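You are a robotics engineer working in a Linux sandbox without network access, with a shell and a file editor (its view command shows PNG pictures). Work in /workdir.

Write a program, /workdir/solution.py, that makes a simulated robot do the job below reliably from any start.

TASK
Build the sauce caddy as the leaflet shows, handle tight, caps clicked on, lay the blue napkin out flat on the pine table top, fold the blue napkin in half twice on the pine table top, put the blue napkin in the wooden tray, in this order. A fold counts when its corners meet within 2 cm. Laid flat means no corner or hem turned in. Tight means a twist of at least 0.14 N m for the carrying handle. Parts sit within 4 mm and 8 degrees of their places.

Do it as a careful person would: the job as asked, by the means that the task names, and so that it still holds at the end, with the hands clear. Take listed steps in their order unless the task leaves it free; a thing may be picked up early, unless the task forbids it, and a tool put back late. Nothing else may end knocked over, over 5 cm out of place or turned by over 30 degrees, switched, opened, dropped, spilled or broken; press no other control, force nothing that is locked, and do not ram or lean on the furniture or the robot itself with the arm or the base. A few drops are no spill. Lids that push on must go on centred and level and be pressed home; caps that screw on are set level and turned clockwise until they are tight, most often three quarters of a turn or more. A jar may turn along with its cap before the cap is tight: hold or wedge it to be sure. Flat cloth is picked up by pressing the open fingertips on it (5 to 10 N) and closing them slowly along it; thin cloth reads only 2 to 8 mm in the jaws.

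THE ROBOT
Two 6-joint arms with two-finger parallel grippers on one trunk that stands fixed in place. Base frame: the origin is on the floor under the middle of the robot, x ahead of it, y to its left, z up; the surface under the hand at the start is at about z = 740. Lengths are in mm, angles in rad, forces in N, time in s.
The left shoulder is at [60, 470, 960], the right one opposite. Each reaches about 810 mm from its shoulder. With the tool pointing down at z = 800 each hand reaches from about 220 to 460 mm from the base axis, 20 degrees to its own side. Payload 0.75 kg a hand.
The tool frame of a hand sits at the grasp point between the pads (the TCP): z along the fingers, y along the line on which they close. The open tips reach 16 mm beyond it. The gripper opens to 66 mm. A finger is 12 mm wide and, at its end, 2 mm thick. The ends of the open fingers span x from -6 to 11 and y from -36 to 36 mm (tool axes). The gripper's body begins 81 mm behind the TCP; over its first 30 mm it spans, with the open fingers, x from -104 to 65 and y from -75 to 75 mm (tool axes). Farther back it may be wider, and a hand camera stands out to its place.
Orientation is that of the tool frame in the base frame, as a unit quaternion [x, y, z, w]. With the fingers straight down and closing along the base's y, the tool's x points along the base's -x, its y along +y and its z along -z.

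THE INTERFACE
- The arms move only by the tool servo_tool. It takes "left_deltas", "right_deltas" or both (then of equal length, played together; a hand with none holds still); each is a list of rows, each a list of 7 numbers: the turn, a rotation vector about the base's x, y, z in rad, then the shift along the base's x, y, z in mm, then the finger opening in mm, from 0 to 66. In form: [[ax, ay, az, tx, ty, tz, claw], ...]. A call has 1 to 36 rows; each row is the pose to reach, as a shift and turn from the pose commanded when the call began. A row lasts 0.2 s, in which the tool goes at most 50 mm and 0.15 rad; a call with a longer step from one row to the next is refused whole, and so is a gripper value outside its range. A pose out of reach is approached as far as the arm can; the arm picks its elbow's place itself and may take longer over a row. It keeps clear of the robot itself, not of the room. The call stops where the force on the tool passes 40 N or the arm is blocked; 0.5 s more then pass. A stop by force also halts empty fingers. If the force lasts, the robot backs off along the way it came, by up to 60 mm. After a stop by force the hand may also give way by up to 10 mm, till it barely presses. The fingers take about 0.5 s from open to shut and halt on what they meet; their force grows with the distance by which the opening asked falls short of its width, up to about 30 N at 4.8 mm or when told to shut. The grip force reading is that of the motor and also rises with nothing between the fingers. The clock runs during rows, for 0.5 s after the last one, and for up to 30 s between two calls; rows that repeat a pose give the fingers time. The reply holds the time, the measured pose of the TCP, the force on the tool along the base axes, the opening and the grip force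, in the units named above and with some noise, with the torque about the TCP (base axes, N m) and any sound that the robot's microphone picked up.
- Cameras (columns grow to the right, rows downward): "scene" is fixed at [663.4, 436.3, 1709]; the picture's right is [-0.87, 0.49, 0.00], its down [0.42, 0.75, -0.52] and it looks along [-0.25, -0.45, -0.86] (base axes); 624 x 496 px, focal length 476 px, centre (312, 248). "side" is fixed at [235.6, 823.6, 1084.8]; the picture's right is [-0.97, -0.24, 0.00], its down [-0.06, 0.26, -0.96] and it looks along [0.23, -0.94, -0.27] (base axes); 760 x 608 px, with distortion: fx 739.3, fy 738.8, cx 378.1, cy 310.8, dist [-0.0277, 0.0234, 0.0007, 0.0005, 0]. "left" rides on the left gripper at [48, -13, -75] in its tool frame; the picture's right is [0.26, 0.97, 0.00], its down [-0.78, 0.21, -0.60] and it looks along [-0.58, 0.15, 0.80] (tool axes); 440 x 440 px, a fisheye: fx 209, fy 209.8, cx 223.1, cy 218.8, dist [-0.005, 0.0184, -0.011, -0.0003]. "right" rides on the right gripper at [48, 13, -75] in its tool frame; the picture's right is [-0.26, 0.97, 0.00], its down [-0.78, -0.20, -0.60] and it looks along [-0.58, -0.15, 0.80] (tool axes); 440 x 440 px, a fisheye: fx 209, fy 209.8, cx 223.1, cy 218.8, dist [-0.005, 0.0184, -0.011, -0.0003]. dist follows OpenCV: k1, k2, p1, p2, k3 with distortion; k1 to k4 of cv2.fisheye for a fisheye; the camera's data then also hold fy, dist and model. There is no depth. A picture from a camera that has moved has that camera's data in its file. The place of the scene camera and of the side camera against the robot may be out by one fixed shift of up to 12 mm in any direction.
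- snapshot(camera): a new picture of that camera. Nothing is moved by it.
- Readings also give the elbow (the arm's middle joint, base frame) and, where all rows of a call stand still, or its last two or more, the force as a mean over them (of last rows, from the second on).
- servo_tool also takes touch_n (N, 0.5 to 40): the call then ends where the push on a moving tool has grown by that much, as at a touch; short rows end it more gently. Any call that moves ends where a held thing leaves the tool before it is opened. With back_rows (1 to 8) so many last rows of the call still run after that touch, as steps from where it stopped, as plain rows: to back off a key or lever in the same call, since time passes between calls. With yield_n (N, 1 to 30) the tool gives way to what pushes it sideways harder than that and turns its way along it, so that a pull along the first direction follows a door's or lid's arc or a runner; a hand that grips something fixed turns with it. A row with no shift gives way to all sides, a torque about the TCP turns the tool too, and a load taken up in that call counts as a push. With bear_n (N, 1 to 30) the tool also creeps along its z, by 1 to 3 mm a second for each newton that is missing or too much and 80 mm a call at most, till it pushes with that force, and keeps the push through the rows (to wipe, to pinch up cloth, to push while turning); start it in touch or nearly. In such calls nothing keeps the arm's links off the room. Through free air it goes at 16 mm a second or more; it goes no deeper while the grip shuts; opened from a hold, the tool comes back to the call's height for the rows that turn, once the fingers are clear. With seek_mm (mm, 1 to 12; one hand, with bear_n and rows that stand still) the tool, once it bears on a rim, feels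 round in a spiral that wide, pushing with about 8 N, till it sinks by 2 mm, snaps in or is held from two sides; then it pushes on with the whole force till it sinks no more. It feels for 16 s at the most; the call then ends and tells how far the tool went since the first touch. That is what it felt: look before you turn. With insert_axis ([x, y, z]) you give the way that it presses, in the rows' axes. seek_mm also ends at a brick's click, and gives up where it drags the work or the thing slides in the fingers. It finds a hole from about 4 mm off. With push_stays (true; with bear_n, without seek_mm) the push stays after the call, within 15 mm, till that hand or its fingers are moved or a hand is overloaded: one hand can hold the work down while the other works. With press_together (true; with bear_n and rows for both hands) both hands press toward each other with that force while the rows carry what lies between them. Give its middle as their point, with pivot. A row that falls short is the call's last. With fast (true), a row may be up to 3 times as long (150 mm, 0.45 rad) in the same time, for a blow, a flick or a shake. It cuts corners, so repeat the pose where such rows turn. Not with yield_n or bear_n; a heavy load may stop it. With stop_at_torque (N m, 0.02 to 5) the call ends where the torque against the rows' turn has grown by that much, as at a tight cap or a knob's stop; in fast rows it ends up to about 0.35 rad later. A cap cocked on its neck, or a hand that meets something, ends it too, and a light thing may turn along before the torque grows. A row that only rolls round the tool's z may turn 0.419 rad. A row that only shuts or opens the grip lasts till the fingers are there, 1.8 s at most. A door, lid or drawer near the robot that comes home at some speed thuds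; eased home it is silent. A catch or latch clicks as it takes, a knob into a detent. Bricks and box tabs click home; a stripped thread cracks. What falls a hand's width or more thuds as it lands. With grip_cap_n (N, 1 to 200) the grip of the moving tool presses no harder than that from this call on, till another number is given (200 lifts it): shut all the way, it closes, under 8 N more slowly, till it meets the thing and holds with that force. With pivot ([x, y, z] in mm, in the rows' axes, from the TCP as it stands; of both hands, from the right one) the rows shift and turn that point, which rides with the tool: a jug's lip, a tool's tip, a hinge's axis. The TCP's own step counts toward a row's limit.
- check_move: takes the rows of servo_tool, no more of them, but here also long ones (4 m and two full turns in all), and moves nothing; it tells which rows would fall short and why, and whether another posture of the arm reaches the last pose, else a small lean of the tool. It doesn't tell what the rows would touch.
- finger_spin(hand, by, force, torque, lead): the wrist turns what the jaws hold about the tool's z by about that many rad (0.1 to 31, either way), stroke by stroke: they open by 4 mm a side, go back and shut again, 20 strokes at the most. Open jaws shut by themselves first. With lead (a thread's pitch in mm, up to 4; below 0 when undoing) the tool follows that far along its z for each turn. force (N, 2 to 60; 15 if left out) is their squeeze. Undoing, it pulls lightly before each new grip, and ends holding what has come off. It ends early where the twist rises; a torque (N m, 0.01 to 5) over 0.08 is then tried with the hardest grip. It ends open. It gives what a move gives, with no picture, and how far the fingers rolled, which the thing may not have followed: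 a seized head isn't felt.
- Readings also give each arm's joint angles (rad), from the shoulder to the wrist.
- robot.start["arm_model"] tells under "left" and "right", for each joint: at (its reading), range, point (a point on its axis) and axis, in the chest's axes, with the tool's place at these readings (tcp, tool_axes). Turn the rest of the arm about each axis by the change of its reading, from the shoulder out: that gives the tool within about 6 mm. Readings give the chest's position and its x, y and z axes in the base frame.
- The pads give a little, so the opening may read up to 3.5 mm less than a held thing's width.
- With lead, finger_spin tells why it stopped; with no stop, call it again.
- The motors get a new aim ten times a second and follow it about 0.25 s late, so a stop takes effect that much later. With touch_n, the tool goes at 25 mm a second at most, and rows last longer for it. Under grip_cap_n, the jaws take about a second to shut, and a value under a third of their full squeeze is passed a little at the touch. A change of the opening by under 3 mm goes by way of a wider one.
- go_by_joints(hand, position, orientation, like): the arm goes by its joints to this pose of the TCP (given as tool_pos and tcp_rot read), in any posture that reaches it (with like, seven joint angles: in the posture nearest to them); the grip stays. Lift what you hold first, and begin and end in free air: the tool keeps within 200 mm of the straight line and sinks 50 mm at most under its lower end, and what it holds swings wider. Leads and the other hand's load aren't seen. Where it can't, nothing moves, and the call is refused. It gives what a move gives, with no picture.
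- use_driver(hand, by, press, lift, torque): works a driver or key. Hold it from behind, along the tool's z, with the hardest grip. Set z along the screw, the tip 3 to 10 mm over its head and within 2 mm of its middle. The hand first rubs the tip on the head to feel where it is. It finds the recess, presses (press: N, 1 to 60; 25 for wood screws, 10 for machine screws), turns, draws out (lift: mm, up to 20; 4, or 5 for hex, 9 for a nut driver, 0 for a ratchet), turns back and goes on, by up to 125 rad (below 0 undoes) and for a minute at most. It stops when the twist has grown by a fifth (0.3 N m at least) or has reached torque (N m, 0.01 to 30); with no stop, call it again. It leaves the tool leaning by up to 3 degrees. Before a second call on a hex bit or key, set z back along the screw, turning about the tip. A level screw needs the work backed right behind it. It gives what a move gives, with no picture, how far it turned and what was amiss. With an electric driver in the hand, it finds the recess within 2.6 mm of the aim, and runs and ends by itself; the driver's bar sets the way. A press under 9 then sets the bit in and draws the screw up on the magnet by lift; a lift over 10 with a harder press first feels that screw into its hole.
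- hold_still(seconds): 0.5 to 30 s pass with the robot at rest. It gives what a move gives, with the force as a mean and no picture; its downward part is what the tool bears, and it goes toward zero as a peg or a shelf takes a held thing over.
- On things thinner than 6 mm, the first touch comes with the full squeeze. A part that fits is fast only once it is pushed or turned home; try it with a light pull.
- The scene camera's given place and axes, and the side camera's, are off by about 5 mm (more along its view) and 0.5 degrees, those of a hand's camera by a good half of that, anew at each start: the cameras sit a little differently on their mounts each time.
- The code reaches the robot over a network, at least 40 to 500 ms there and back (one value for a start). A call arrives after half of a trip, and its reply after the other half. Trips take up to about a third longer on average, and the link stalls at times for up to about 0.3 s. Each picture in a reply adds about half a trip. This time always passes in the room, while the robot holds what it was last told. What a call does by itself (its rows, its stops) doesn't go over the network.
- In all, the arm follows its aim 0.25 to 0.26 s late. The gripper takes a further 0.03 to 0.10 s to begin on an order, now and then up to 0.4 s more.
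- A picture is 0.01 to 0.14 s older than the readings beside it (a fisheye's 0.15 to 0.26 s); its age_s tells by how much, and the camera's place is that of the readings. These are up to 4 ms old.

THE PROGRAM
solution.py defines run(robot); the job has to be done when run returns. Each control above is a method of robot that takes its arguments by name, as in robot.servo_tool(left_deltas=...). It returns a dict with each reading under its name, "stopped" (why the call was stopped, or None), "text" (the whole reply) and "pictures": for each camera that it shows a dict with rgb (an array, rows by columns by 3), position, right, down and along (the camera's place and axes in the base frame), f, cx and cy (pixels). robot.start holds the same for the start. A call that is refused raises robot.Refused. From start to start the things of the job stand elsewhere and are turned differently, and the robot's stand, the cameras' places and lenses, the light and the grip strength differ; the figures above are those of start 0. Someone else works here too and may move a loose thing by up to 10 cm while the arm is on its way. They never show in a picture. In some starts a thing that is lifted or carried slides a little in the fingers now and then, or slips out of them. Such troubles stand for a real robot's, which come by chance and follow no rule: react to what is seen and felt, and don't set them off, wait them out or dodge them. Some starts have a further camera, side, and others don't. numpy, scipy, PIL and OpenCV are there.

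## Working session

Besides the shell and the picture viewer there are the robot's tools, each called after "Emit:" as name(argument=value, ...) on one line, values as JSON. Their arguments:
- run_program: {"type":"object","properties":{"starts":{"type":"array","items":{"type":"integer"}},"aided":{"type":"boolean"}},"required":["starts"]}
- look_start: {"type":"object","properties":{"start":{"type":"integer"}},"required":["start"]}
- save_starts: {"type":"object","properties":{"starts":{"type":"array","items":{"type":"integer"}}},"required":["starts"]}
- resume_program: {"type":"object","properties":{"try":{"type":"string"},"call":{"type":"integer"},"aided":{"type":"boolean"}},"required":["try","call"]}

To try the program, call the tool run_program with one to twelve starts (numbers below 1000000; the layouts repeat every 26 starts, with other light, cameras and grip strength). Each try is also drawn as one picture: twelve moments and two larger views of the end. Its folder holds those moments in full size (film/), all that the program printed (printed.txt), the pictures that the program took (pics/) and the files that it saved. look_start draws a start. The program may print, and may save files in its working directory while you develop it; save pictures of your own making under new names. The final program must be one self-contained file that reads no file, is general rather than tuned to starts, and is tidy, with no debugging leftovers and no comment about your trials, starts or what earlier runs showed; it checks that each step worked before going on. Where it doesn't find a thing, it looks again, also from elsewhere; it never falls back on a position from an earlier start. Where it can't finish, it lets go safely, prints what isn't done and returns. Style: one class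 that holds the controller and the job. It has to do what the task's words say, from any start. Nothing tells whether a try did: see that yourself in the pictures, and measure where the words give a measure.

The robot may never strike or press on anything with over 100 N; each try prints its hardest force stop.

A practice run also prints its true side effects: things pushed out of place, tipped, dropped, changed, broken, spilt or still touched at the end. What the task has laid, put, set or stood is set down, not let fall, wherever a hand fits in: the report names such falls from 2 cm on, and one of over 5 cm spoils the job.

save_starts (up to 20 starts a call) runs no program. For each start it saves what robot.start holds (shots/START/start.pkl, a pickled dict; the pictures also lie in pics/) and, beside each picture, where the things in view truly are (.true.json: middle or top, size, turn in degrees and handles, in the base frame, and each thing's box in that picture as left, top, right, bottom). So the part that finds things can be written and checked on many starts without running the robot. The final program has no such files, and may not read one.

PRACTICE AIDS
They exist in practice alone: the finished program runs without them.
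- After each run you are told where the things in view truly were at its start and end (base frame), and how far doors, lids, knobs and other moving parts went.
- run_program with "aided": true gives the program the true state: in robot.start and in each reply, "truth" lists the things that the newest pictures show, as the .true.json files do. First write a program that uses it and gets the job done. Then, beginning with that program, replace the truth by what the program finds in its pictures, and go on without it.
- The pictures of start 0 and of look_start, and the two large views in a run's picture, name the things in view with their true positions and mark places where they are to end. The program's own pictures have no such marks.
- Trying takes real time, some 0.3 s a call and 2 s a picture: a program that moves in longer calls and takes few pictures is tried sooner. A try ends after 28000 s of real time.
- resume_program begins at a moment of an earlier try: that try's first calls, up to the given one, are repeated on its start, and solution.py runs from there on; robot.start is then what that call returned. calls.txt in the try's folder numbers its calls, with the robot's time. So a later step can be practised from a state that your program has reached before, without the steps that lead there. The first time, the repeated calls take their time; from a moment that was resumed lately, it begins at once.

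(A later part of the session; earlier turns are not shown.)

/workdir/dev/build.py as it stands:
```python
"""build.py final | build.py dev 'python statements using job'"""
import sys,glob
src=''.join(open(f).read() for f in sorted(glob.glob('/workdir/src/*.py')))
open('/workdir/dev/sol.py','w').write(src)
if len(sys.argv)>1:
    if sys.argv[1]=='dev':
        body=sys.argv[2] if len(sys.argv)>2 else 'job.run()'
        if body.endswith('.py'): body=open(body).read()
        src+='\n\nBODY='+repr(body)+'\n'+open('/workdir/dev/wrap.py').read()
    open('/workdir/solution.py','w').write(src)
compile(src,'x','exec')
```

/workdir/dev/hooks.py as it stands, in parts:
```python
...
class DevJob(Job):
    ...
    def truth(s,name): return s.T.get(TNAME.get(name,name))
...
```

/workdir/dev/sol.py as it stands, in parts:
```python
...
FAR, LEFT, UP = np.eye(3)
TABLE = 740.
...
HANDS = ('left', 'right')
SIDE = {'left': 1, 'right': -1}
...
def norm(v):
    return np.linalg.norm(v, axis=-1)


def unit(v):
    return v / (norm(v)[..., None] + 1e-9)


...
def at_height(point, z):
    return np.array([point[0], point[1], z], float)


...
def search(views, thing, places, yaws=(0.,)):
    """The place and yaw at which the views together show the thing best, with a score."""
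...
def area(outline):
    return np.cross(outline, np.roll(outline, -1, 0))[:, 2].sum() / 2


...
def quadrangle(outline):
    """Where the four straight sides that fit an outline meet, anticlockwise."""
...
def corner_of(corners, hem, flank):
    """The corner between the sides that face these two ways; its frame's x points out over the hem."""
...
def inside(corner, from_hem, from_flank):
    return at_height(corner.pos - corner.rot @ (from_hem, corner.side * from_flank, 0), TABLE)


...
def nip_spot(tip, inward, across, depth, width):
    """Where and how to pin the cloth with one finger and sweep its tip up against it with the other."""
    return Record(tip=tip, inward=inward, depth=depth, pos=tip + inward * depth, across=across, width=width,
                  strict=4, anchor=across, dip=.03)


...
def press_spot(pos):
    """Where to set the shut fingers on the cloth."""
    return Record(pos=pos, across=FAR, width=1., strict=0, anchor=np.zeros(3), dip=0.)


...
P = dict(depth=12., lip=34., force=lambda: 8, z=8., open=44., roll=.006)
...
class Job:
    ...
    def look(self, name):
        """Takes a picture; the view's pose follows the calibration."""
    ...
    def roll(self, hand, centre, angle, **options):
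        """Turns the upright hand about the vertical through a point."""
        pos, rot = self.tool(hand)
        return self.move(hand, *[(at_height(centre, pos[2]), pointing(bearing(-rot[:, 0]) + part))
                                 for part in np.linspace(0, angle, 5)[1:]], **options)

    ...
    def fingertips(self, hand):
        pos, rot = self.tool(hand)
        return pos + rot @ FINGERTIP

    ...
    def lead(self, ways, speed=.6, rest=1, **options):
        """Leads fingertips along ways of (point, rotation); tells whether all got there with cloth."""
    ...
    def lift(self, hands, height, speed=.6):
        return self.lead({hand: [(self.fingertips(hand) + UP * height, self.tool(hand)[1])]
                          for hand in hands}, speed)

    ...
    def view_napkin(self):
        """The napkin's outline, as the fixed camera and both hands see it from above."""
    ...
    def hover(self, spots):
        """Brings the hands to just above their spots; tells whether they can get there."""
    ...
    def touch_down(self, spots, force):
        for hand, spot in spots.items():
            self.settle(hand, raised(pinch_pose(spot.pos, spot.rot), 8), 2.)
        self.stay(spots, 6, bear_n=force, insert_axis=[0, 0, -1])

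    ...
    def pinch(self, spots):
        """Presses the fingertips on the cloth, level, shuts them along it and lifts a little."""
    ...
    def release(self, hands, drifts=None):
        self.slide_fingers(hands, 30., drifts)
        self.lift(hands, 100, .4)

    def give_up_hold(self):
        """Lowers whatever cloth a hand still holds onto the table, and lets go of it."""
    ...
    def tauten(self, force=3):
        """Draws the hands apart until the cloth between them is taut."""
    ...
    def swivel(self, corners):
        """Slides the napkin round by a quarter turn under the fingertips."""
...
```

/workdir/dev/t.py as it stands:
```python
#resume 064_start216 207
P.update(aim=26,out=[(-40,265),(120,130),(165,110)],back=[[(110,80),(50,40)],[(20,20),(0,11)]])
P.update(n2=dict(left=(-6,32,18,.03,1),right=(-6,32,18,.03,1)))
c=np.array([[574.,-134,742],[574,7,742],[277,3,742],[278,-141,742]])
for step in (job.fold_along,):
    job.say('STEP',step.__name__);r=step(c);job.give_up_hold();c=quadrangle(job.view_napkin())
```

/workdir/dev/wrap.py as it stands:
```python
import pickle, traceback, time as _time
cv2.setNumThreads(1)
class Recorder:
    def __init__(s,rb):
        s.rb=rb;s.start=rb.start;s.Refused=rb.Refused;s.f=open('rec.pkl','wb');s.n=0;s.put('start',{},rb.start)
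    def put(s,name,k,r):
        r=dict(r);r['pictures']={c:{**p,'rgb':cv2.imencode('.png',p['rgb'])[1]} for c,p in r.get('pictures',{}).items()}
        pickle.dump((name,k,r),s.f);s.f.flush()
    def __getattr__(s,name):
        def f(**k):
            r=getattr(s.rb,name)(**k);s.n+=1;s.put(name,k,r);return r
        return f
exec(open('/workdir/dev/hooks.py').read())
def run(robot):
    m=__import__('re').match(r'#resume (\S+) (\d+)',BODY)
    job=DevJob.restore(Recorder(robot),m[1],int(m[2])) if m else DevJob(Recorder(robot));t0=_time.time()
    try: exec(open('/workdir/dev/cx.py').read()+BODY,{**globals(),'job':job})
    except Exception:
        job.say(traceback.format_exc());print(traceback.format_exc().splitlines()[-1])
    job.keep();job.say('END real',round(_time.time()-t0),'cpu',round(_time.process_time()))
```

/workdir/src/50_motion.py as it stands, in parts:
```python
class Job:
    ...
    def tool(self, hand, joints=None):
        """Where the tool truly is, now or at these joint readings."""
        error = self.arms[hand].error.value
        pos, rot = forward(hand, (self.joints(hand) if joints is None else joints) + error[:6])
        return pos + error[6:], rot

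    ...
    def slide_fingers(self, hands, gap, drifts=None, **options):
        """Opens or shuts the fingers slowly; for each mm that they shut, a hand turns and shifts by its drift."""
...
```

View /workdir/v/a.png

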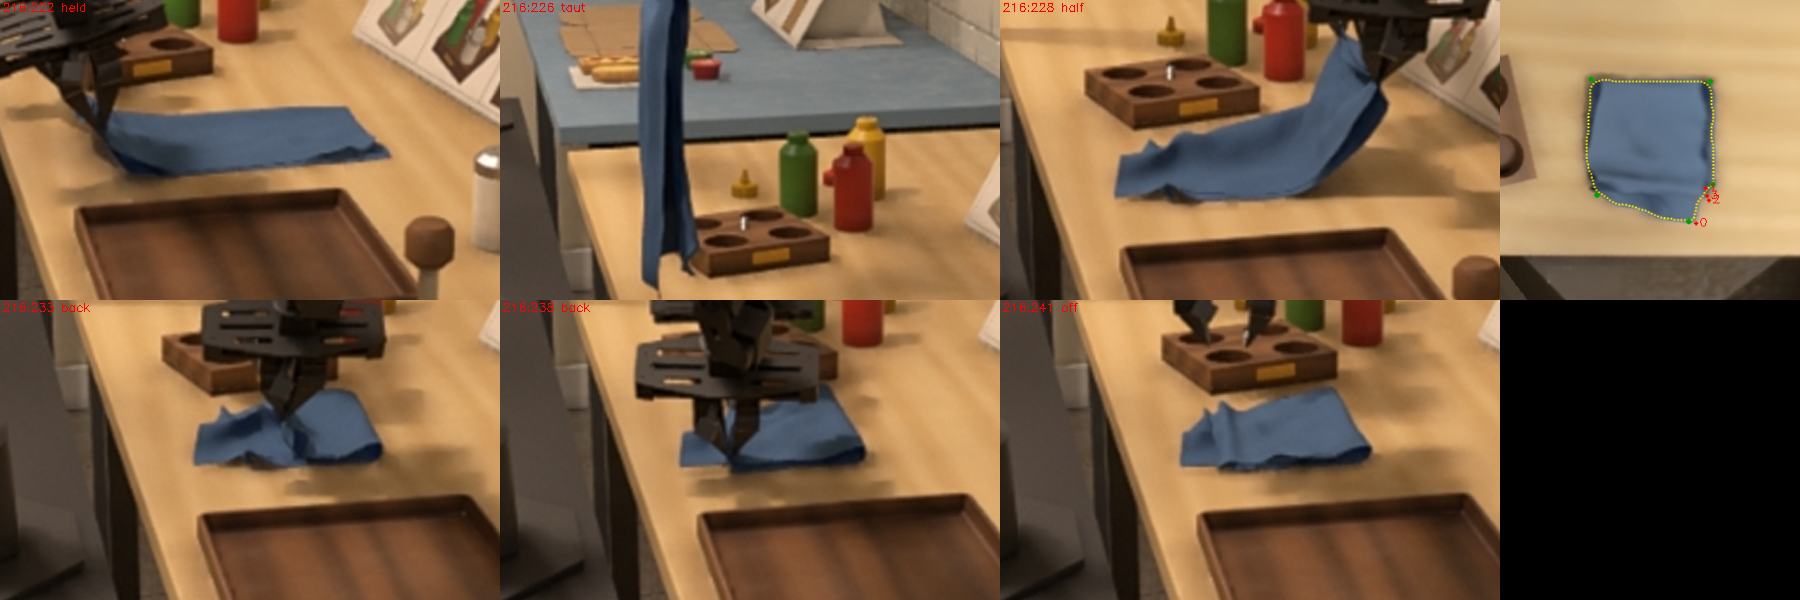

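```bash
cd /workdir/dev; cp -r ../src src_bak8; cat > x3.py <<'E'
def fold_mid(job,corners,width=50,inset=14,force=8):
    P.update(roll=0,force=lambda:force)
    spots={}
    for hand in HANDS:
        a,b=[corner_of(corners,s*FAR,LEFT*SIDE[hand]).pos for s in(-1,1)]
        along=unit(b-a);sp=nip_spot(at_height((a+b)/2,TABLE),np.cross(along,UP)*SIDE[hand],along,inset,float(width))
        sp.strict,sp.anchor,sp.dip=9,np.zeros(3),0.;spots[hand]=sp
    if not job.hover(spots):return False
    job.look('left');job.look('right')
    job.hang('hover')
    if not job.pinch(spots):return False
    job.hang('held')
    rots={h:job.tool(h)[1] for h in HANDS};p={h:at_height(job.fingertips(h),TABLE) for h in HANDS}
    W=lambda *st:{h:[(p[h]+(x,0,z),rots[h]) for x,z in st] for h in HANDS}
    job.lead(W((0,100),(0,150),(-70,175)),.5,rest=2)
    job.tauten()
    for h in HANDS:p[h][1]=job.fingertips(h)[1]
    job.lead(W((-55,130),(15,70)),.4)
    job.hang('half')
    job.lead(W((65,20),(80,8)),.4)
    job.hang('down')
    job.release(HANDS,{h:np.r_[0,0,0,-FAR/2] for h in HANDS})
    job.hang('off')
    job.napkin=job.bench
    return True
E
(echo "#resume 056_start216 155"; cat x3.py; cat <<'E'
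T=lambda:np.array(job.truth('blue napkin')['own_corners'])
c=T();c[:,2]=742
if area(c)<0:c=c[::-1]
fold_mid(job,c);job.give_up_hold();c=quadrangle(job.view_napkin())
job.swivel(c);c=quadrangle(job.view_napkin())
fold_mid(job,c);job.give_up_hold();c=quadrangle(job.view_napkin())
E
) > t.py; python3 build.py dev t.py
```

```text
(no output)
```

Emit:
resume_program(try="056_start216", call=155, aided=true)

```text
start 216: the program ran to its end; ended at 445 s after 69 calls; force stops 0; side effects: none; picture: runs/068_start216/film.png
truly, at the start (base frame, mm): sauce caddy middle [387.0, 189.0, 760.0], turned 14.0 degrees; red squeeze bottle middle [521.0, 262.0, 787.0], turned -5.0 degrees; yellow squeeze bottle middle [565.0, 385.0, 787.0], turned -21.0 degrees; green squeeze bottle middle [473.0, 333.0, 787.0], turned -176.0 degrees; salt shaker middle [587.0, -340.0, 778.0], turned 22.0 degrees; carrying handle middle [523.0, -261.0, 811.0], turned -173.0 degrees; red nozzle cap middle [544.0, 456.0, 756.0], turned 23.0 degrees; yellow nozzle cap middle [427.0, 426.0, 756.0], turned -20.0 degrees; green nozzle cap middle [573.0, -16.0, 756.0], turned -116.0 degrees; blue napkin middle [447.0, -52.0, 761.0], its own corners [[450.0, -18.0, 741.0], [419.0, -131.0, 742.0], [411.0, -1.0, 741.0], [507.0, 41.0, 740.0]], 19% lying open; pine table top top [590.0, 0.0, 740.0], turned 90.0 degrees; tray top [377.0, -354.0, 745.0], turned -91.0 degrees; wooden tray middle [377.0, -354.0, 751.0], turned -91.0 degrees
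truly, at the end (base frame, mm): sauce caddy middle [387.0, 193.0, 760.0], turned 13.0 degrees; red squeeze bottle middle [521.0, 262.0, 787.0], turned -5.0 degrees; yellow squeeze bottle middle [565.0, 385.0, 787.0], turned -21.0 degrees; green squeeze bottle middle [473.0, 333.0, 787.0], turned -176.0 degrees; salt shaker middle [587.0, -340.0, 778.0], turned 22.0 degrees; carrying handle middle [429.0, -625.0, 811.0], turned 141.0 degrees; red nozzle cap middle [544.0, 456.0, 756.0], turned 23.0 degrees; yellow nozzle cap middle [427.0, 426.0, 756.0], turned -20.0 degrees; green nozzle cap middle [554.0, -627.0, 756.0], turned -99.0 degrees; blue napkin middle [468.0, -59.0, 746.0], its own corners [[401.0, -120.0, 741.0], [429.0, -124.0, 742.0], [393.0, -137.0, 741.0], [415.0, -109.0, 742.0]], 26% lying open; pine table top top [590.0, 0.0, 740.0], turned 90.0 degrees; tray top [377.0, -354.0, 745.0], turned -91.0 degrees; wooden tray middle [377.0, -354.0, 751.0], turned -91.0 degrees; leaflet middle [765.0, 45.0, 873.0], turned -82.0 degrees
```

```bash
cd /workdir/dev; MM=430 ./ff 68
```

```text
160 t310 HANG hover [[560, -207, 743], [275, -192, 741], [274, 96, 741], [566, 81, 754]] [] tips [419.  72. 787.] [ 419. -187.  787.] span 259.4 Fy 0.9 0.0 g 49.3 49.6
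165 t319 LANDED {'left': [0.6, -2.7, 2.8, -0.0], 'right': [2.4, 4.0, 1.5, 0.0]}
166 t333 SHUT {'left': [2.0, -4.1, 3.0, -0.001], 'right': [4.1, 4.4, 1.3, -0.001]}
168 t334 HANG held [[546, -201, 744], [292, -191, 741], [290, 100, 741], [544, 84, 754]] [] tips [420.  74. 749.] [ 420. -181.  751.] span 255.2 Fy -3.5 0.8 g 1.9 1.9
171 t342 HANG taut [[357, -196, 787], [356, -183, 789], [350, 100, 782], [363, 87, 784]] [('10', 13), ('32', 18)] tips [345.  79. 916.] [ 347. -179.  917.] span 258.1 Fy -5.7 4.7 g 1.9 1.9
173 t346 HANG half [[377, -191, 741], [355, -180, 741], [354, 104, 741], [376, 81, 741]] [('10', 25), ('32', 32)] tips [433.  80. 808.] [ 430. -178.  805.] span 258.0 Fy 0.6 1.0 g 1.9 1.9
175 t349 HANG down [[374, -197, 741], [372, -187, 742], [369, 103, 741], [388, 79, 741]] [('10', 10), ('32', 31)] tips [501.  78. 750.] [ 502. -179.  749.] span 257.4 Fy 3.0 -0.2 g 1.9 1.9
178 t354 HANG off [[375, -197, 741], [374, -187, 742], [372, 102, 741], [390, 78, 741]] [('10', 10), ('32', 30)] tips [520.  85. 845.] [ 520. -184.  849.] span 269.4 Fy -1.2 0.7 g 30.1 29.3
182 t357 NAP view [[375, -197, 741], [374, -187, 742], [372, 102, 741], [390, 78, 741]] open 51 750.0 [('10', 10), ('32', 30)]
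190 t380 HANG swivelled [[575, -139, 741], [565, -138, 742], [273, -136, 741], [295, -119, 740]] [('10', 10), ('32', 28)] tips [ 301. -109.  742.] [552. -14. 742.] span 268.9 Fy -0.7 1.4 g 0.0 0.0
195 t390 NAP view [[574, -138, 741], [564, -137, 742], [275, -135, 741], [296, -118, 741]] open 51 751.0 [('10', 10), ('32', 27)]
200 t395 HANG hover [[574, -138, 741], [564, -137, 742], [275, -135, 741], [296, -118, 741]] [('10', 10), ('32', 27)] tips [429.  -6. 788.] [ 426. -119.  790.] span 112.9 Fy -0.1 0.3 g 50.1 49.7
205 t405 LANDED {'left': [2.7, -5.6, 5.3, 0.005], 'right': [3.8, 2.7, 4.2, 0.001]}
206 t409   < servo_tool {'bear_n': 8} STOP ['stopped in row 10 (left hand): the held thing left the tool']
207 t412   < servo_tool {'bear_n': 8} STOP ['stopped in row 4 (left hand): the held thing left the tool']
208 t419 SHUT {'left': [10.4, -15.8, 5.5, 0.025], 'right': [16.2, 11.1, 4.5, 0.034]}
210 t420 HANG held [[565, -136, 741], [546, -137, 742], [310, -144, 741], [326, -121, 741]] [('10', 19), ('32', 28)] tips [435. -19. 749.] [ 440. -110.  755.] span 91.3 Fy -1.9 2.0 g 3.9 1.9
213 t428 HANG taut [[372, -124, 781], [371, -131, 810], [367, -129, 784], [370, -95, 790]] [('10', 30), ('20', 8), ('21', 26), ('30', 30), ('31', 41), ('32', 35)] tips [360.  -8. 919.] [ 366. -108.  916.] span 
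215 t432 HANG half [[385, -125, 743], [421, -124, 743], [361, -134, 741], [382, -97, 742]] [('10', 36), ('20', 26), ('21', 61), ('30', 28), ('31', 47), ('32', 43)] tips [450.  -7. 807.] [ 454. -107.  806.] span
217 t435 HANG down [[401, -122, 741], [428, -126, 741], [390, -136, 741], [413, -108, 742]] [('10', 27), ('20', 18), ('21', 39), ('30', 18), ('31', 23), ('32', 36)] tips [516.  -9. 749.] [ 521. -108.  750.] spa
220 t441 HANG off [[401, -120, 741], [429, -124, 742], [393, -137, 741], [415, -109, 742]] [('10', 28), ('20', 19), ('21', 38), ('30', 18), ('31', 21), ('32', 36)] tips [533.  -4. 848.] [ 539. -113.  848.] span
224 t444 NAP view [[401, -120, 741], [429, -124, 742], [393, -137, 741], [415, -109, 742]] open 26 768.0 [('10', 28), ('20', 19), ('21', 38), ('30', 18), ('31', 21), ('32', 36)]
```

View /workdir/v/a.png

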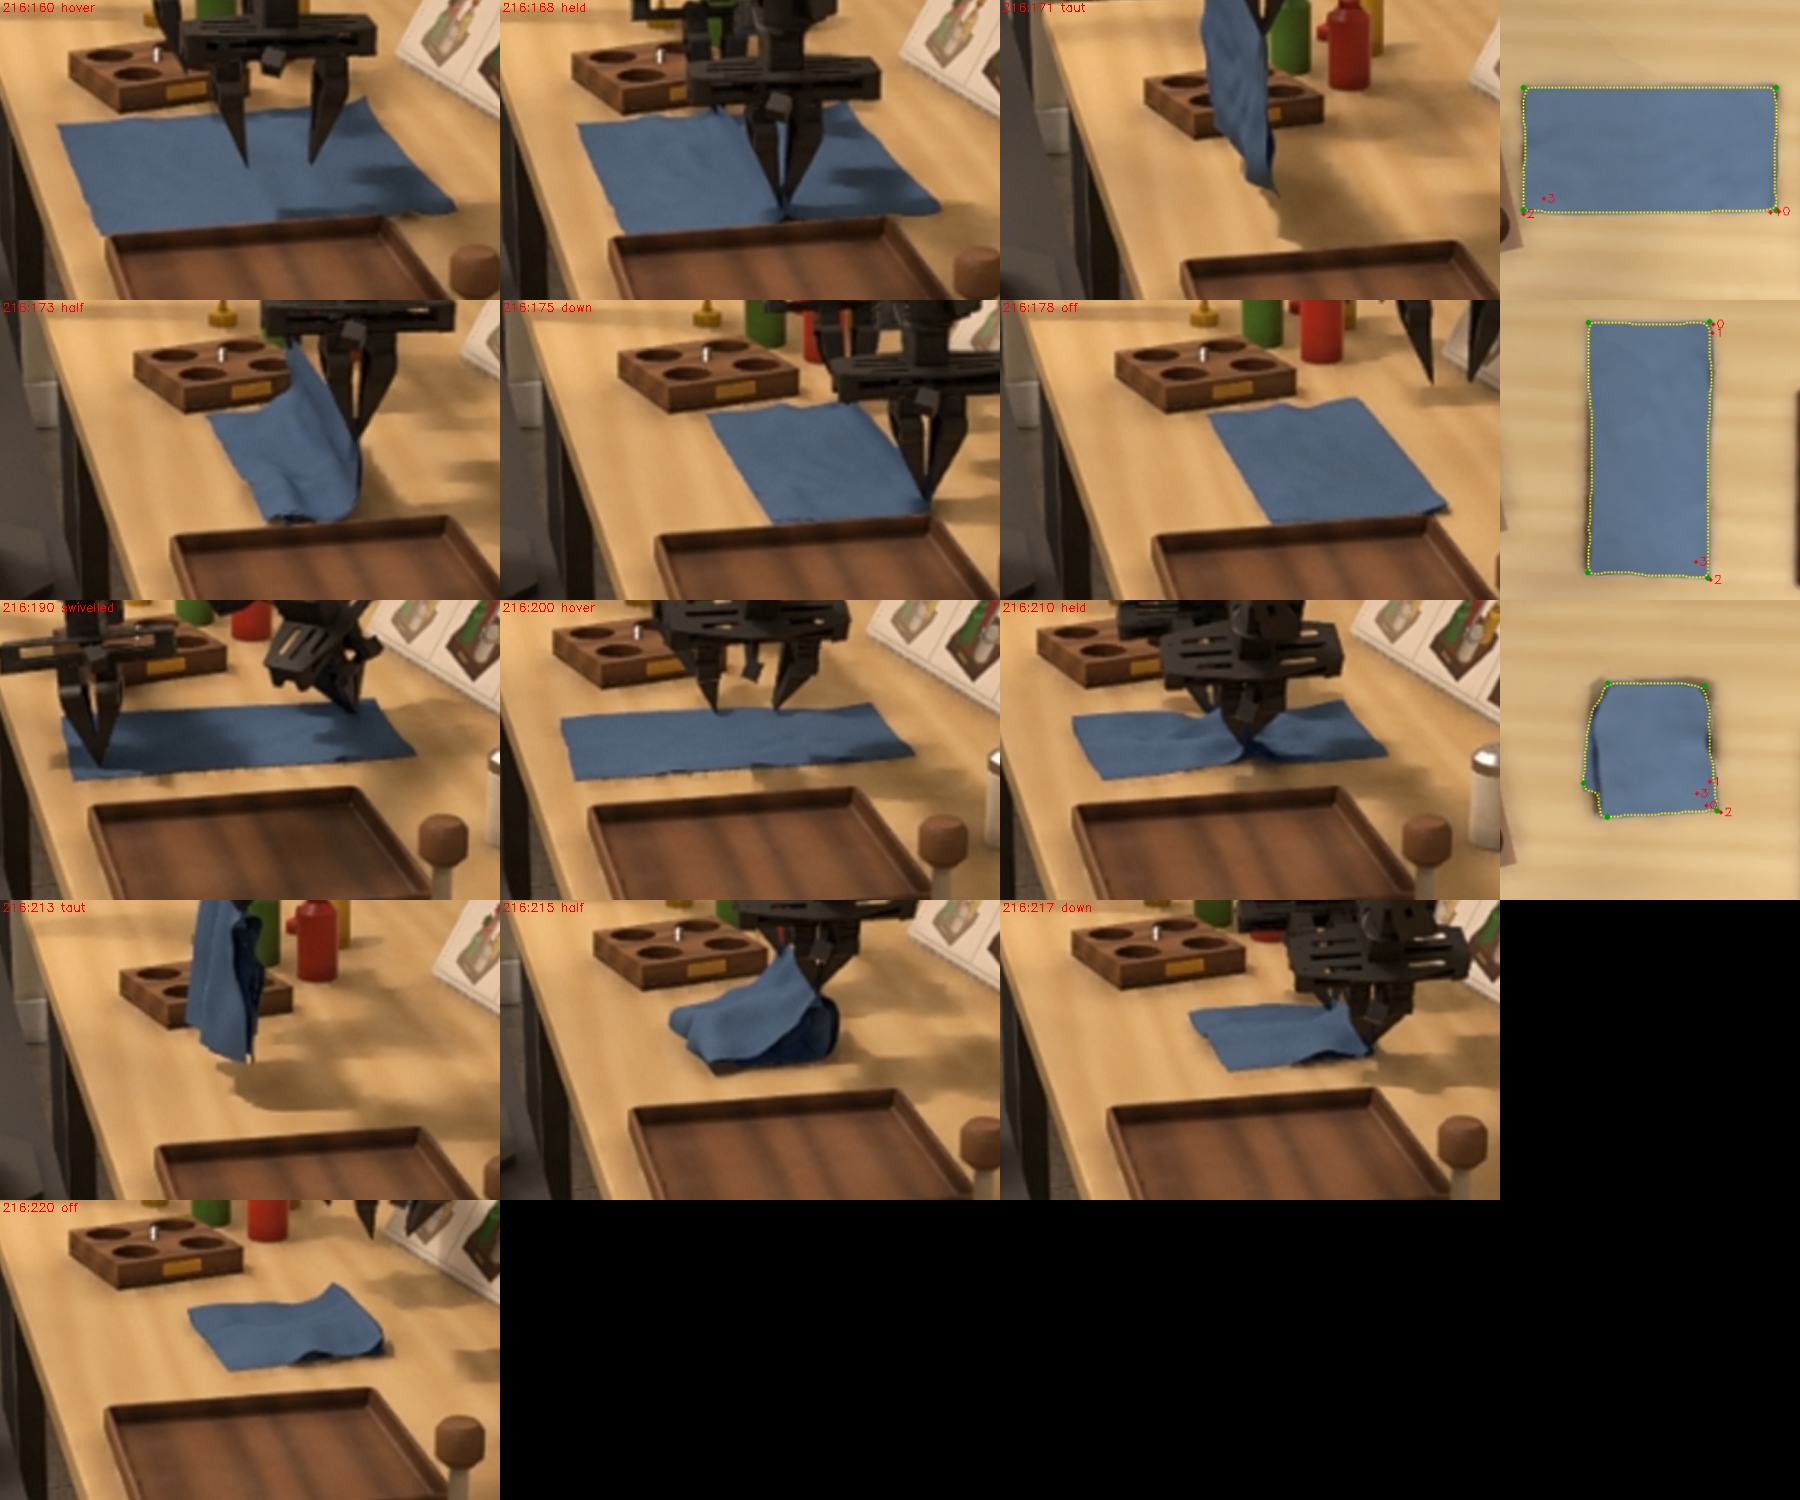

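```bash
cd /workdir/dev; cat >> x3.py <<'E'
def iron(job,corners,sense,force=2):
    ends={hand:corner_of(corners,sense*FAR*SIDE[hand],LEFT*SIDE[hand]) for hand in HANDS}
    spots={hand:press_spot(inside(c,40,40)) for hand,c in ends.items()}
    for h,sp in spots.items():sp.across=unit(inside(ends[h],1,1)-inside(ends[h],0,0));sp.strict=2
    if not job.hover(spots):return
    job.touch_down(spots,force)
    job.hang('on')
    job.lead({h:[(at_height(inside(ends[h],-8,-8),job.fingertips(h)[2]),job.tool(h)[1])] for h in HANDS},.2,bear_n=force,insert_axis=[0,0,-1])
    job.hang('wiped')
    job.lift(HANDS,80)
    job.hang('off')
E
(echo "#resume 056_start216 155"; cat x3.py; cat <<'E'
def T():
    c=np.array(job.truth('blue napkin')['own_corners']);c[:,2]=742
    return c if area(c)>0 else c[::-1]
iron(job,T(),1);iron(job,T(),-1);job.view_napkin()
E
) > t.py; python3 build.py dev t.py
```

```text
(no output)
```

Emit:
resume_program(try="056_start216", call=155, aided=true)

```text
start 216: the program ran to its end; ended at 348 s after 26 calls; force stops 0; side effects: none; picture: runs/069_start216/film.png
truly, at the start (base frame, mm): sauce caddy middle [387.0, 189.0, 760.0], turned 14.0 degrees; red squeeze bottle middle [521.0, 262.0, 787.0], turned -5.0 degrees; yellow squeeze bottle middle [565.0, 385.0, 787.0], turned -21.0 degrees; green squeeze bottle middle [473.0, 333.0, 787.0], turned -176.0 degrees; salt shaker middle [587.0, -340.0, 778.0], turned 22.0 degrees; carrying handle middle [523.0, -261.0, 811.0], turned -173.0 degrees; red nozzle cap middle [544.0, 456.0, 756.0], turned 23.0 degrees; yellow nozzle cap middle [427.0, 426.0, 756.0], turned -20.0 degrees; green nozzle cap middle [573.0, -16.0, 756.0], turned -116.0 degrees; blue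 napkin middle [447.0, -52.0, 761.0], its own corners [[450.0, -18.0, 741.0], [419.0, -131.0, 742.0], [411.0, -1.0, 741.0], [507.0, 41.0, 740.0]], 19% lying open; pine table top top [590.0, 0.0, 740.0], turned 90.0 degrees; tray top [377.0, -354.0, 745.0], turned -91.0 degrees; wooden tray middle [377.0, -354.0, 751.0], turned -91.0 degrees
truly, at the end (base frame, mm): sauce caddy middle [387.0, 193.0, 760.0], turned 13.0 degrees; red squeeze bottle middle [521.0, 262.0, 787.0], turned -5.0 degrees; yellow squeeze bottle middle [565.0, 385.0, 787.0], turned -21.0 degrees; green squeeze bottle middle [473.0, 333.0, 787.0], turned -176.0 degrees; salt shaker middle [587.0, -340.0, 778.0], turned 22.0 degrees; carrying handle middle [429.0, -625.0, 811.0], turned 141.0 degrees; red nozzle cap middle [544.0, 456.0, 756.0], turned 23.0 degrees; yellow nozzle cap middle [427.0, 426.0, 756.0], turned -20.0 degrees; green nozzle cap middle [554.0, -627.0, 756.0], turned -99.0 degrees; blue napkin middle [426.0, 9.0, 743.0], its own corners [[584.0, -125.0, 742.0], [313.0, -131.0, 741.0], [287.0, 149.0, 741.0], [546.0, 141.0, 754.0]], 82% lying open; pine table top top [590.0, 0.0, 740.0], turned 90.0 degrees; tray top [377.0, -354.0, 745.0], turned -91.0 degrees; wooden tray middle [377.0, -354.0, 751.0], turned -91.0 degrees; leaflet middle [765.0, 45.0, 873.0], turned -82.0 degrees
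```

```bash
cd /workdir/dev; MM=430 ./ff 69
```

```text
162 t317 HANG on [[560, -207, 743], [275, -192, 741], [274, 96, 741], [566, 81, 754]] [] tips [529.  41. 744.] [ 314. -151.  743.] span 288.0 Fy -0.9 0.4 g 0.0 0.0
164 t321 HANG wiped [[619, -159, 743], [332, -165, 741], [310, 112, 744], [601, 129, 755]] [] tips [570.  86. 743.] [ 271. -195.  738.] span 410.6 Fy 3.5 1.7 g 0.0 0.0
166 t323 HANG off [[621, -157, 743], [334, -165, 741], [310, 112, 745], [600, 131, 755]] [] tips [570.  93. 812.] [ 264. -200.  814.] span 423.6 Fy -0.2 1.1 g 0.0 0.0
173 t337 HANG on [[623, -156, 743], [334, -165, 741], [311, 114, 747], [600, 131, 755]] [] tips [352.  76. 741.] [ 578. -119.  744.] span 299.0 Fy 1.0 -0.5 g 0.0 0.0
175 t341 HANG wiped [[585, -125, 743], [317, -133, 741], [287, 149, 741], [548, 141, 754]] [] tips [308. 114. 740.] [ 628. -161.  744.] span 421.7 Fy -3.2 -1.6 g 0.0 0.0
177 t343 HANG off [[584, -125, 742], [313, -131, 741], [287, 149, 741], [546, 141, 754]] [] tips [300. 121. 809.] [ 627. -166.  819.] span 435.1 Fy 0.3 0.9 g 0.0 0.0
181 t347 NAP view [[584, -125, 742], [313, -131, 741], [287, 149, 741], [546, 141, 754]] open 82 755.0 []
```

View /workdir/v/a.png

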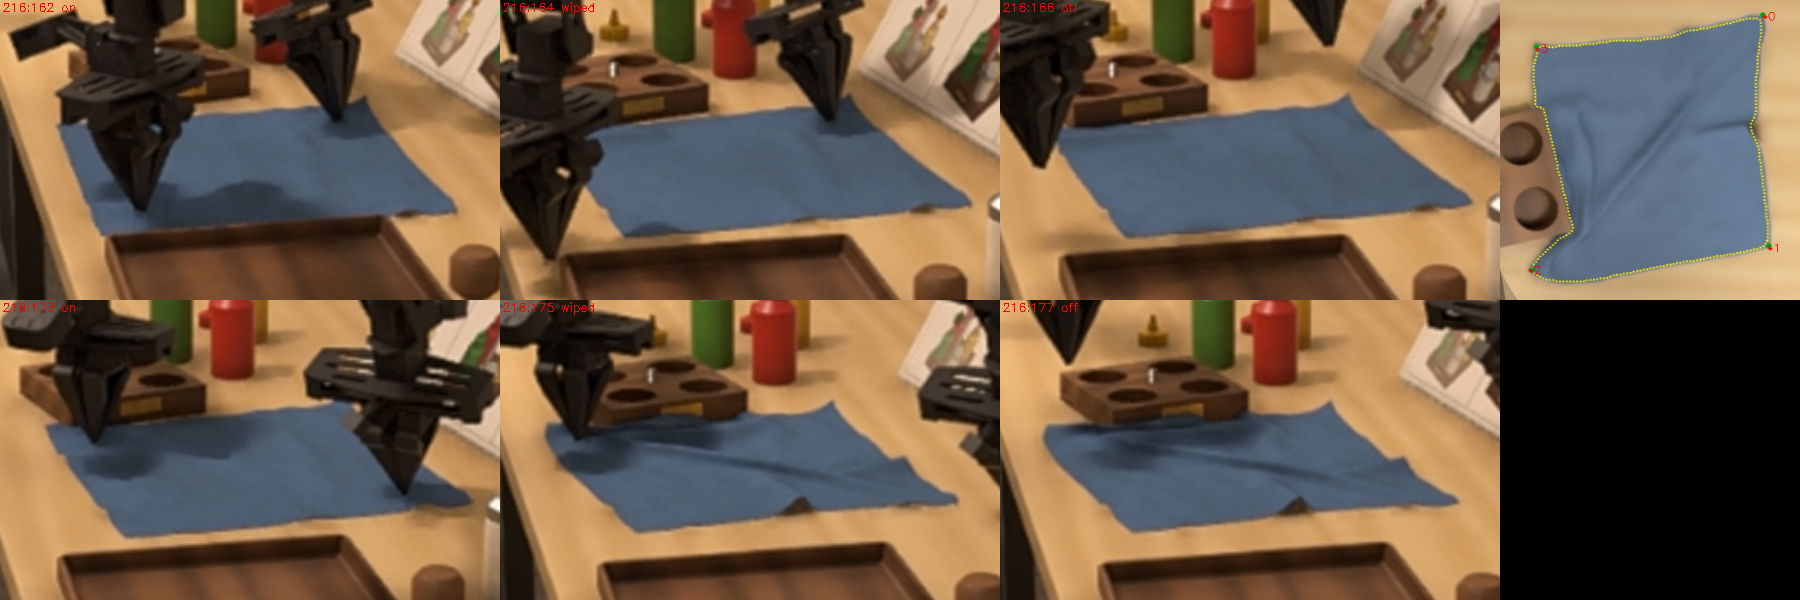

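```bash
cd /workdir/dev; cat > cu.py <<'E'
import sys,glob,re,numpy as np
for r in sys.argv[1:]:
  for d in sorted(glob.glob(f'/workdir/runs/{int(r):03d}_start*'),key=lambda d:int(d.split('start')[1])):
    o=[];last=''
    for l in open(d+'/log.txt'):
        if m:=re.search(r'> spread \((-?)',l):last='S'+(m[1] or '+')
        if (m:=re.search(r'^(\d+).*NAP view (\[\[.*\]\]) open (\d+)',l)) and last:
            if int(m[3])>=94:
                C=np.array(eval(m[2]),float);i=np.argsort(C[:,0]*(1 if last=='S+' else -1))
                S=np.linalg.norm(C-np.roll(C,1,0),axis=1)
                o.append(f"{m[1]}{last}{m[3]} z{(C[i,2]-741).astype(int).tolist()} h{np.linalg.norm(C[i[0]]-C[i[1]]):.0f} f{np.linalg.norm(C[i[2]]-C[i[3]]):.0f} s{np.sort(np.linalg.norm(C[i[:2],None]-C[i[2:]],axis=2).ravel())[:2].round().astype(int).tolist()}".replace(', ',','))
            last=''
    print(r,d.split('start')[1],' | '.join(o))
E
python3 cu.py 56 57 58
```

```text
56 8 181S-99 z[8,7,0,0] h293 f295 s[285,292] | 406S-97 z[14,17,3,0] h270 f293 s[279,280]
56 34 295S-98 z[0,6,0,0] h286 f293 s[286,288]
56 60 242S-97 z[0,5,0,10] h290 f286 s[286,287]
56 86 153S+95 z[3,7,0,0] h289 f259 s[256,290] | 184S+97 z[0,0,12,0] h283 f288 s[279,289]
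56 112 307S-99 z[13,5,4,0] h287 f294 s[289,291]
56 138 457S+94 z[0,0,0,0] h278 f262 s[245,279] | 488S+95 z[1,0,0,0] h270 f238 s[269,273]
56 164 210S+96 z[2,12,19,7] h283 f269 s[270,276] | 270S+96 z[6,0,19,12] h287 f271 s[269,282] | 302S+99 z[4,5,10,2] h289 f279 s[288,294]
56 190 219S-96 z[9,10,16,0] h282 f288 s[270,288] | 492S+97 z[10,7,0,0] h283 f288 s[283,289]
56 216 155S-99 z[13,2,0,0] h288 f288 s[285,293] | 398S-97 z[0,9,20,0] h283 f273 s[272,284] | 460S+97 z[3,18,0,0] h277 f279 s[280,286]
56 242 180S-97 z[3,11,2,8] h284 f294 s[280,287]
56 268 202S+96 z[0,0,24,0] h277 f272 s[268,278] | 285S+97 z[0,0,23,0] h283 f272 s[262,282] | 318S-97 z[0,26,0,0] h267 f287 s[273,291] | 376S+97 z[0,1,24,0] h282 f265 s[267,283] | 433S+96 z[0,0,15,0] h284 f269 s[274,286] | 466S-99 z[6,4,0,0] h292 f287 s[284,292]
56 294 277S+95 z[-11,0,0,0] h238 f293 s[263,281] | 335S-98 z[3,5,0,0] h293 f282 s[281,289] | 368S+97 z[0,0,0,7] h278 f293 s[265,296]
57 216 
58 8 157S+98 z[6,3,0,0] h291 f249 s[262,286] | 183S+97 z[0,0,0,5] h281 f290 s[283,283] | 210S-97 z[0,2,0,2] h285 f287 s[280,289] | 234S+100 z[0,0,0,0] h284 f282 s[286,287] | 399S+96 z[6,9,4,0] h280 f275 s[282,283]
58 34 152S-97 z[9,14,0,0] h277 f288 s[282,282] | 176S+97 z[7,0,15,4] h284 f277 s[274,280] | 202S+98 z[0,13,0,3] h276 f278 s[279,284] | 227S-97 z[1,0,17,1] h264 f279 s[267,281] | 252S+97 z[2,0,17,0] h283 f276 s[277,284] | 277S+98 z[13,16,0,0] h280 f267 s[269,283] | 301S+94 z[0,4,0,0] h287 f265 s[227,265] | 326S+96 z[0,0,0,2] h228 f265 s[260,282] | 352S-98 z[0,6,0,0] h269 f289 s[276,287] | 439S+97 z[0,7,0,0] h283 f268 s[261,288] | 465S+97 z[9,9,0,0] h278 f264 s[264,288]
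58 60 179S+96 z[0,8,0,0] h281 f282 s[280,289] | 323S-96 z[0,3,1,6] h285 f289 s[283,285] | 465S+94 z[0,0,2,9] h283 f271 s[283,288] | 491S+95 z[0,0,9,2] h278 f284 s[269,284]
58 86 188S+94 z[10,0,5,11] h235 f268 s[253,285] | 212S-97 z[8,8,3,0] h275 f286 s[282,290] | 236S+97 z[7,0,0,3] h283 f263 s[264,282] | 260S+96 z[2,0,0,6] h278 f263 s[267,276] | 284S+96 z[0,0,0,5] h270 f276 s[274,277] | 308S+96 z[0,0,4,5] h272 f279 s[277,277] | 340S-96 z[0,14,0,0] h271 f276 s[273,281] | 364S+94 z[0,0,4,13] h263 f276 s[267,276] | 389S-95 z[7,0,0,0] h271 f274 s[265,281] | 413S+96 z[0,2,-1,6] h277 f264 s[248,278]
58 112 177S-94 z[19,0,0,1] h238 f292 s[248,269]
58 138 154S-95 z[9,0,0,0] h282 f290 s[262,284] | 249S+94 z[21,1,0,0] h272 f287 s[281,283] | 276S-97 z[0,0,18,2] h279 f282 s[273,283] | 301S+97 z[6,0,17,0] h281 f284 s[273,282] | 406S+98 z[0,8,0,10] h284 f283 s[280,283]
58 164 148S+94 z[0,1,5,0] h288 f267 s[273,277] | 182S+96 z[6,6,0,1] h272 f283 s[276,286] | 206S-96 z[0,0,6,5] h276 f276 s[267,281] | 428S-96 z[13,6,0,0] h263 f285 s[277,287]
58 190 140S+95 z[0,13,17,0] h283 f270 s[263,280] | 165S+96 z[0,0,17,8] h285 f264 s[271,286] | 190S+95 z[0,12,17,0] h276 f269 s[264,278] | 215S+96 z[2,1,17,11] h275 f261 s[275,277] | 240S+97 z[0,17,0,9] h276 f279 s[273,274] | 265S+97 z[11,17,0,0] h278 f271 s[278,280] | 289S+97 z[0,16,0,7] h284 f279 s[275,285] | 314S+97 z[9,19,0,0] h274 f273 s[276,280] | 342S-97 z[0,-1,20,5] h266 f280 s[268,279] | 366S+97 z[3,18,0,0] h284 f275 s[281,286] | 393S+98 z[11,19,0,5] h282 f281 s[268,287] | 418S+96 z[5,1,9,0] h283 f267 s[280,285] | 445S+96 z[0,7,7,7] h272 f284 s[276,283]
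58 216 138S+95 z[0,9,19,8] h279 f275 s[268,287] | 162S+96 z[4,0,19,9] h285 f268 s[278,281] | 378S-96 z[5,4,10,0] h278 f280 s[279,279] | 420S+95 z[13,24,6,5] h260 f280 s[277,278] | 452S-97 z[1,8,12,17] h277 f276 s[277,281] | 476S+98 z[4,19,2,12] h278 f277 s[273,281]
58 242 143S-98 z[6,4,0,0] h292 f293 s[285,292] | 297S-97 z[12,5,3,0] h281 f288 s[284,284]
58 268 137S+98 z[3,0,0,0] h282 f291 s[283,288] | 298S-96 z[8,2,0,0] h269 f287 s[259,283] | 346S-94 z[0,0,0,0] h252 f285 s[247,264] | 381S+98 z[13,0,0,0] h272 f257 s[259,278] | 405S+97 z[1,0,0,12] h283 f258 s[264,273] | 430S+97 z[7,0,0,0] h281 f262 s[262,274] | 454S+98 z[3,0,0,7] h276 f259 s[265,280] | 479S+97 z[4,0,0,0] h285 f262 s[266,271]
58 294 231S-96 z[23,0,7,14] h264 f292 s[276,282] | 255S+98 z[20,10,22,0] h280 f273 s[281,283] | 280S-98 z[12,0,13,7] h279 f288 s[267,288] | 306S+98 z[10,10,0,12] h286 f281 s[285,290] | 476S+95 z[0,0,7,0] h282 f257 s[255,277]
```

```bash
cd /workdir/dev; cat >> x3.py <<'E'
def smooth(job,corners,hem,force=6,dip=-.03,inset=26):
    spots={}
    for hand in HANDS:
        c=corner_of(corners,hem,LEFT*SIDE[hand]);d=unit(inside(c,1,1)-inside(c,0,0))
        sp=spots[hand]=press_spot(inside(c,inset,inset));sp.across=d;sp.strict=4;sp.dip=dip
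    if not job.hover(spots):return
    job.touch_down(spots,force)
    job.hang('on')
    Y={h:job.tool(h)[1][:,1] for h in HANDS}
    job.slide_fingers(HANDS,50.,{h:np.r_[0,0,0,y*np.sign(y@spots[h].across)/2] for h,y in Y.items()},bear_n=force,insert_axis=[0,0,-1])
    job.hang('wiped')
    job.lift(HANDS,80)
    job.hang('off')
E
(echo "#resume 056_start216 155"; cat x3.py; cat <<'E'
def T():
    c=np.array(job.truth('blue napkin')['own_corners']);c[:,2]=742
    return c if area(c)>0 else c[::-1]
smooth(job,T(),FAR);smooth(job,T(),FAR,8,-.01,20);job.view_napkin()
E
) > t.py; python3 build.py dev t.py
```

```text
(no output)
```

Emit:
resume_program(try="056_start216", call=155, aided=true)

```text
start 216: the program ran to its end; ended at 342 s after 24 calls; force stops 0; side effects: none; picture: runs/070_start216/film.png
truly, at the start (base frame, mm): sauce caddy middle [387.0, 189.0, 760.0], turned 14.0 degrees; red squeeze bottle middle [521.0, 262.0, 787.0], turned -5.0 degrees; yellow squeeze bottle middle [565.0, 385.0, 787.0], turned -21.0 degrees; green squeeze bottle middle [473.0, 333.0, 787.0], turned -176.0 degrees; salt shaker middle [587.0, -340.0, 778.0], turned 22.0 degrees; carrying handle middle [523.0, -261.0, 811.0], turned -173.0 degrees; red nozzle cap middle [544.0, 456.0, 756.0], turned 23.0 degrees; yellow nozzle cap middle [427.0, 426.0, 756.0], turned -20.0 degrees; green nozzle cap middle [573.0, -16.0, 756.0], turned -116.0 degrees; blue napkin middle [447.0, -52.0, 761.0], its own corners [[450.0, -18.0, 741.0], [419.0, -131.0, 742.0], [411.0, -1.0, 741.0], [507.0, 41.0, 740.0]], 19% lying open; pine table top top [590.0, 0.0, 740.0], turned 90.0 degrees; tray top [377.0, -354.0, 745.0], turned -91.0 degrees; wooden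 tray middle [377.0, -354.0, 751.0], turned -91.0 degrees
truly, at the end (base frame, mm): sauce caddy middle [387.0, 193.0, 760.0], turned 13.0 degrees; red squeeze bottle middle [521.0, 262.0, 787.0], turned -5.0 degrees; yellow squeeze bottle middle [565.0, 385.0, 787.0], turned -21.0 degrees; green squeeze bottle middle [473.0, 333.0, 787.0], turned -176.0 degrees; salt shaker middle [587.0, -340.0, 778.0], turned 22.0 degrees; carrying handle middle [429.0, -625.0, 811.0], turned 141.0 degrees; red nozzle cap middle [544.0, 456.0, 756.0], turned 23.0 degrees; yellow nozzle cap middle [427.0, 426.0, 756.0], turned -20.0 degrees; green nozzle cap middle [554.0, -627.0, 756.0], turned -99.0 degrees; blue napkin middle [422.0, -55.0, 741.0], its own corners [[564.0, -203.0, 743.0], [279.0, -194.0, 741.0], [276.0, 96.0, 741.0], [568.0, 83.0, 744.0]], 97% lying open; pine table top top [590.0, 0.0, 740.0], turned 90.0 degrees; tray top [377.0, -354.0, 745.0], turned -91.0 degrees; wooden tray middle [377.0, -354.0, 751.0], turned -91.0 degrees; leaflet middle [765.0, 45.0, 873.0], turned -82.0 degrees
```

```bash
cd /workdir/dev; MM=400 ./ff 70
```

```text
161 t316 HANG on [[564, -204, 743], [275, -192, 741], [274, 97, 741], [567, 80, 755]] [] tips [541.  55. 744.] [ 536. -181.  742.] span 235.8 Fy 2.8 -2.8 g 0.0 0.0
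163 t320 HANG wiped [[561, -201, 741], [278, -193, 741], [276, 96, 741], [566, 79, 747]] [] tips [554.  66. 745.] [ 549. -193.  743.] span 258.7 Fy 1.3 -1.0 g 50.8 50.8
165 t322 HANG off [[564, -204, 742], [278, -193, 741], [276, 96, 741], [569, 82, 748]] [] tips [552.  74. 811.] [ 550. -196.  815.] span 270.8 Fy 0.0 1.0 g 50.4 50.5
171 t331 HANG on [[566, -202, 742], [278, -193, 741], [276, 96, 741], [572, 79, 748]] [] tips [552.  61. 744.] [ 545. -183.  742.] span 244.1 Fy 3.3 -2.8 g 0.0 0.2
173 t335 HANG wiped [[559, -196, 741], [279, -194, 741], [276, 96, 741], [565, 74, 744]] [] tips [565.  70. 745.] [ 559. -193.  743.] span 263.1 Fy 2.5 -2.1 g 50.4 50.2
175 t338 HANG off [[564, -203, 743], [279, -194, 741], [276, 96, 741], [568, 83, 744]] [] tips [564.  80. 811.] [ 560. -199.  815.] span 278.5 Fy -0.6 -0.3 g 50.0 49.7
179 t341 NAP view [[564, -203, 743], [279, -194, 741], [276, 96, 741], [568, 83, 744]] open 97 747.0 []
```

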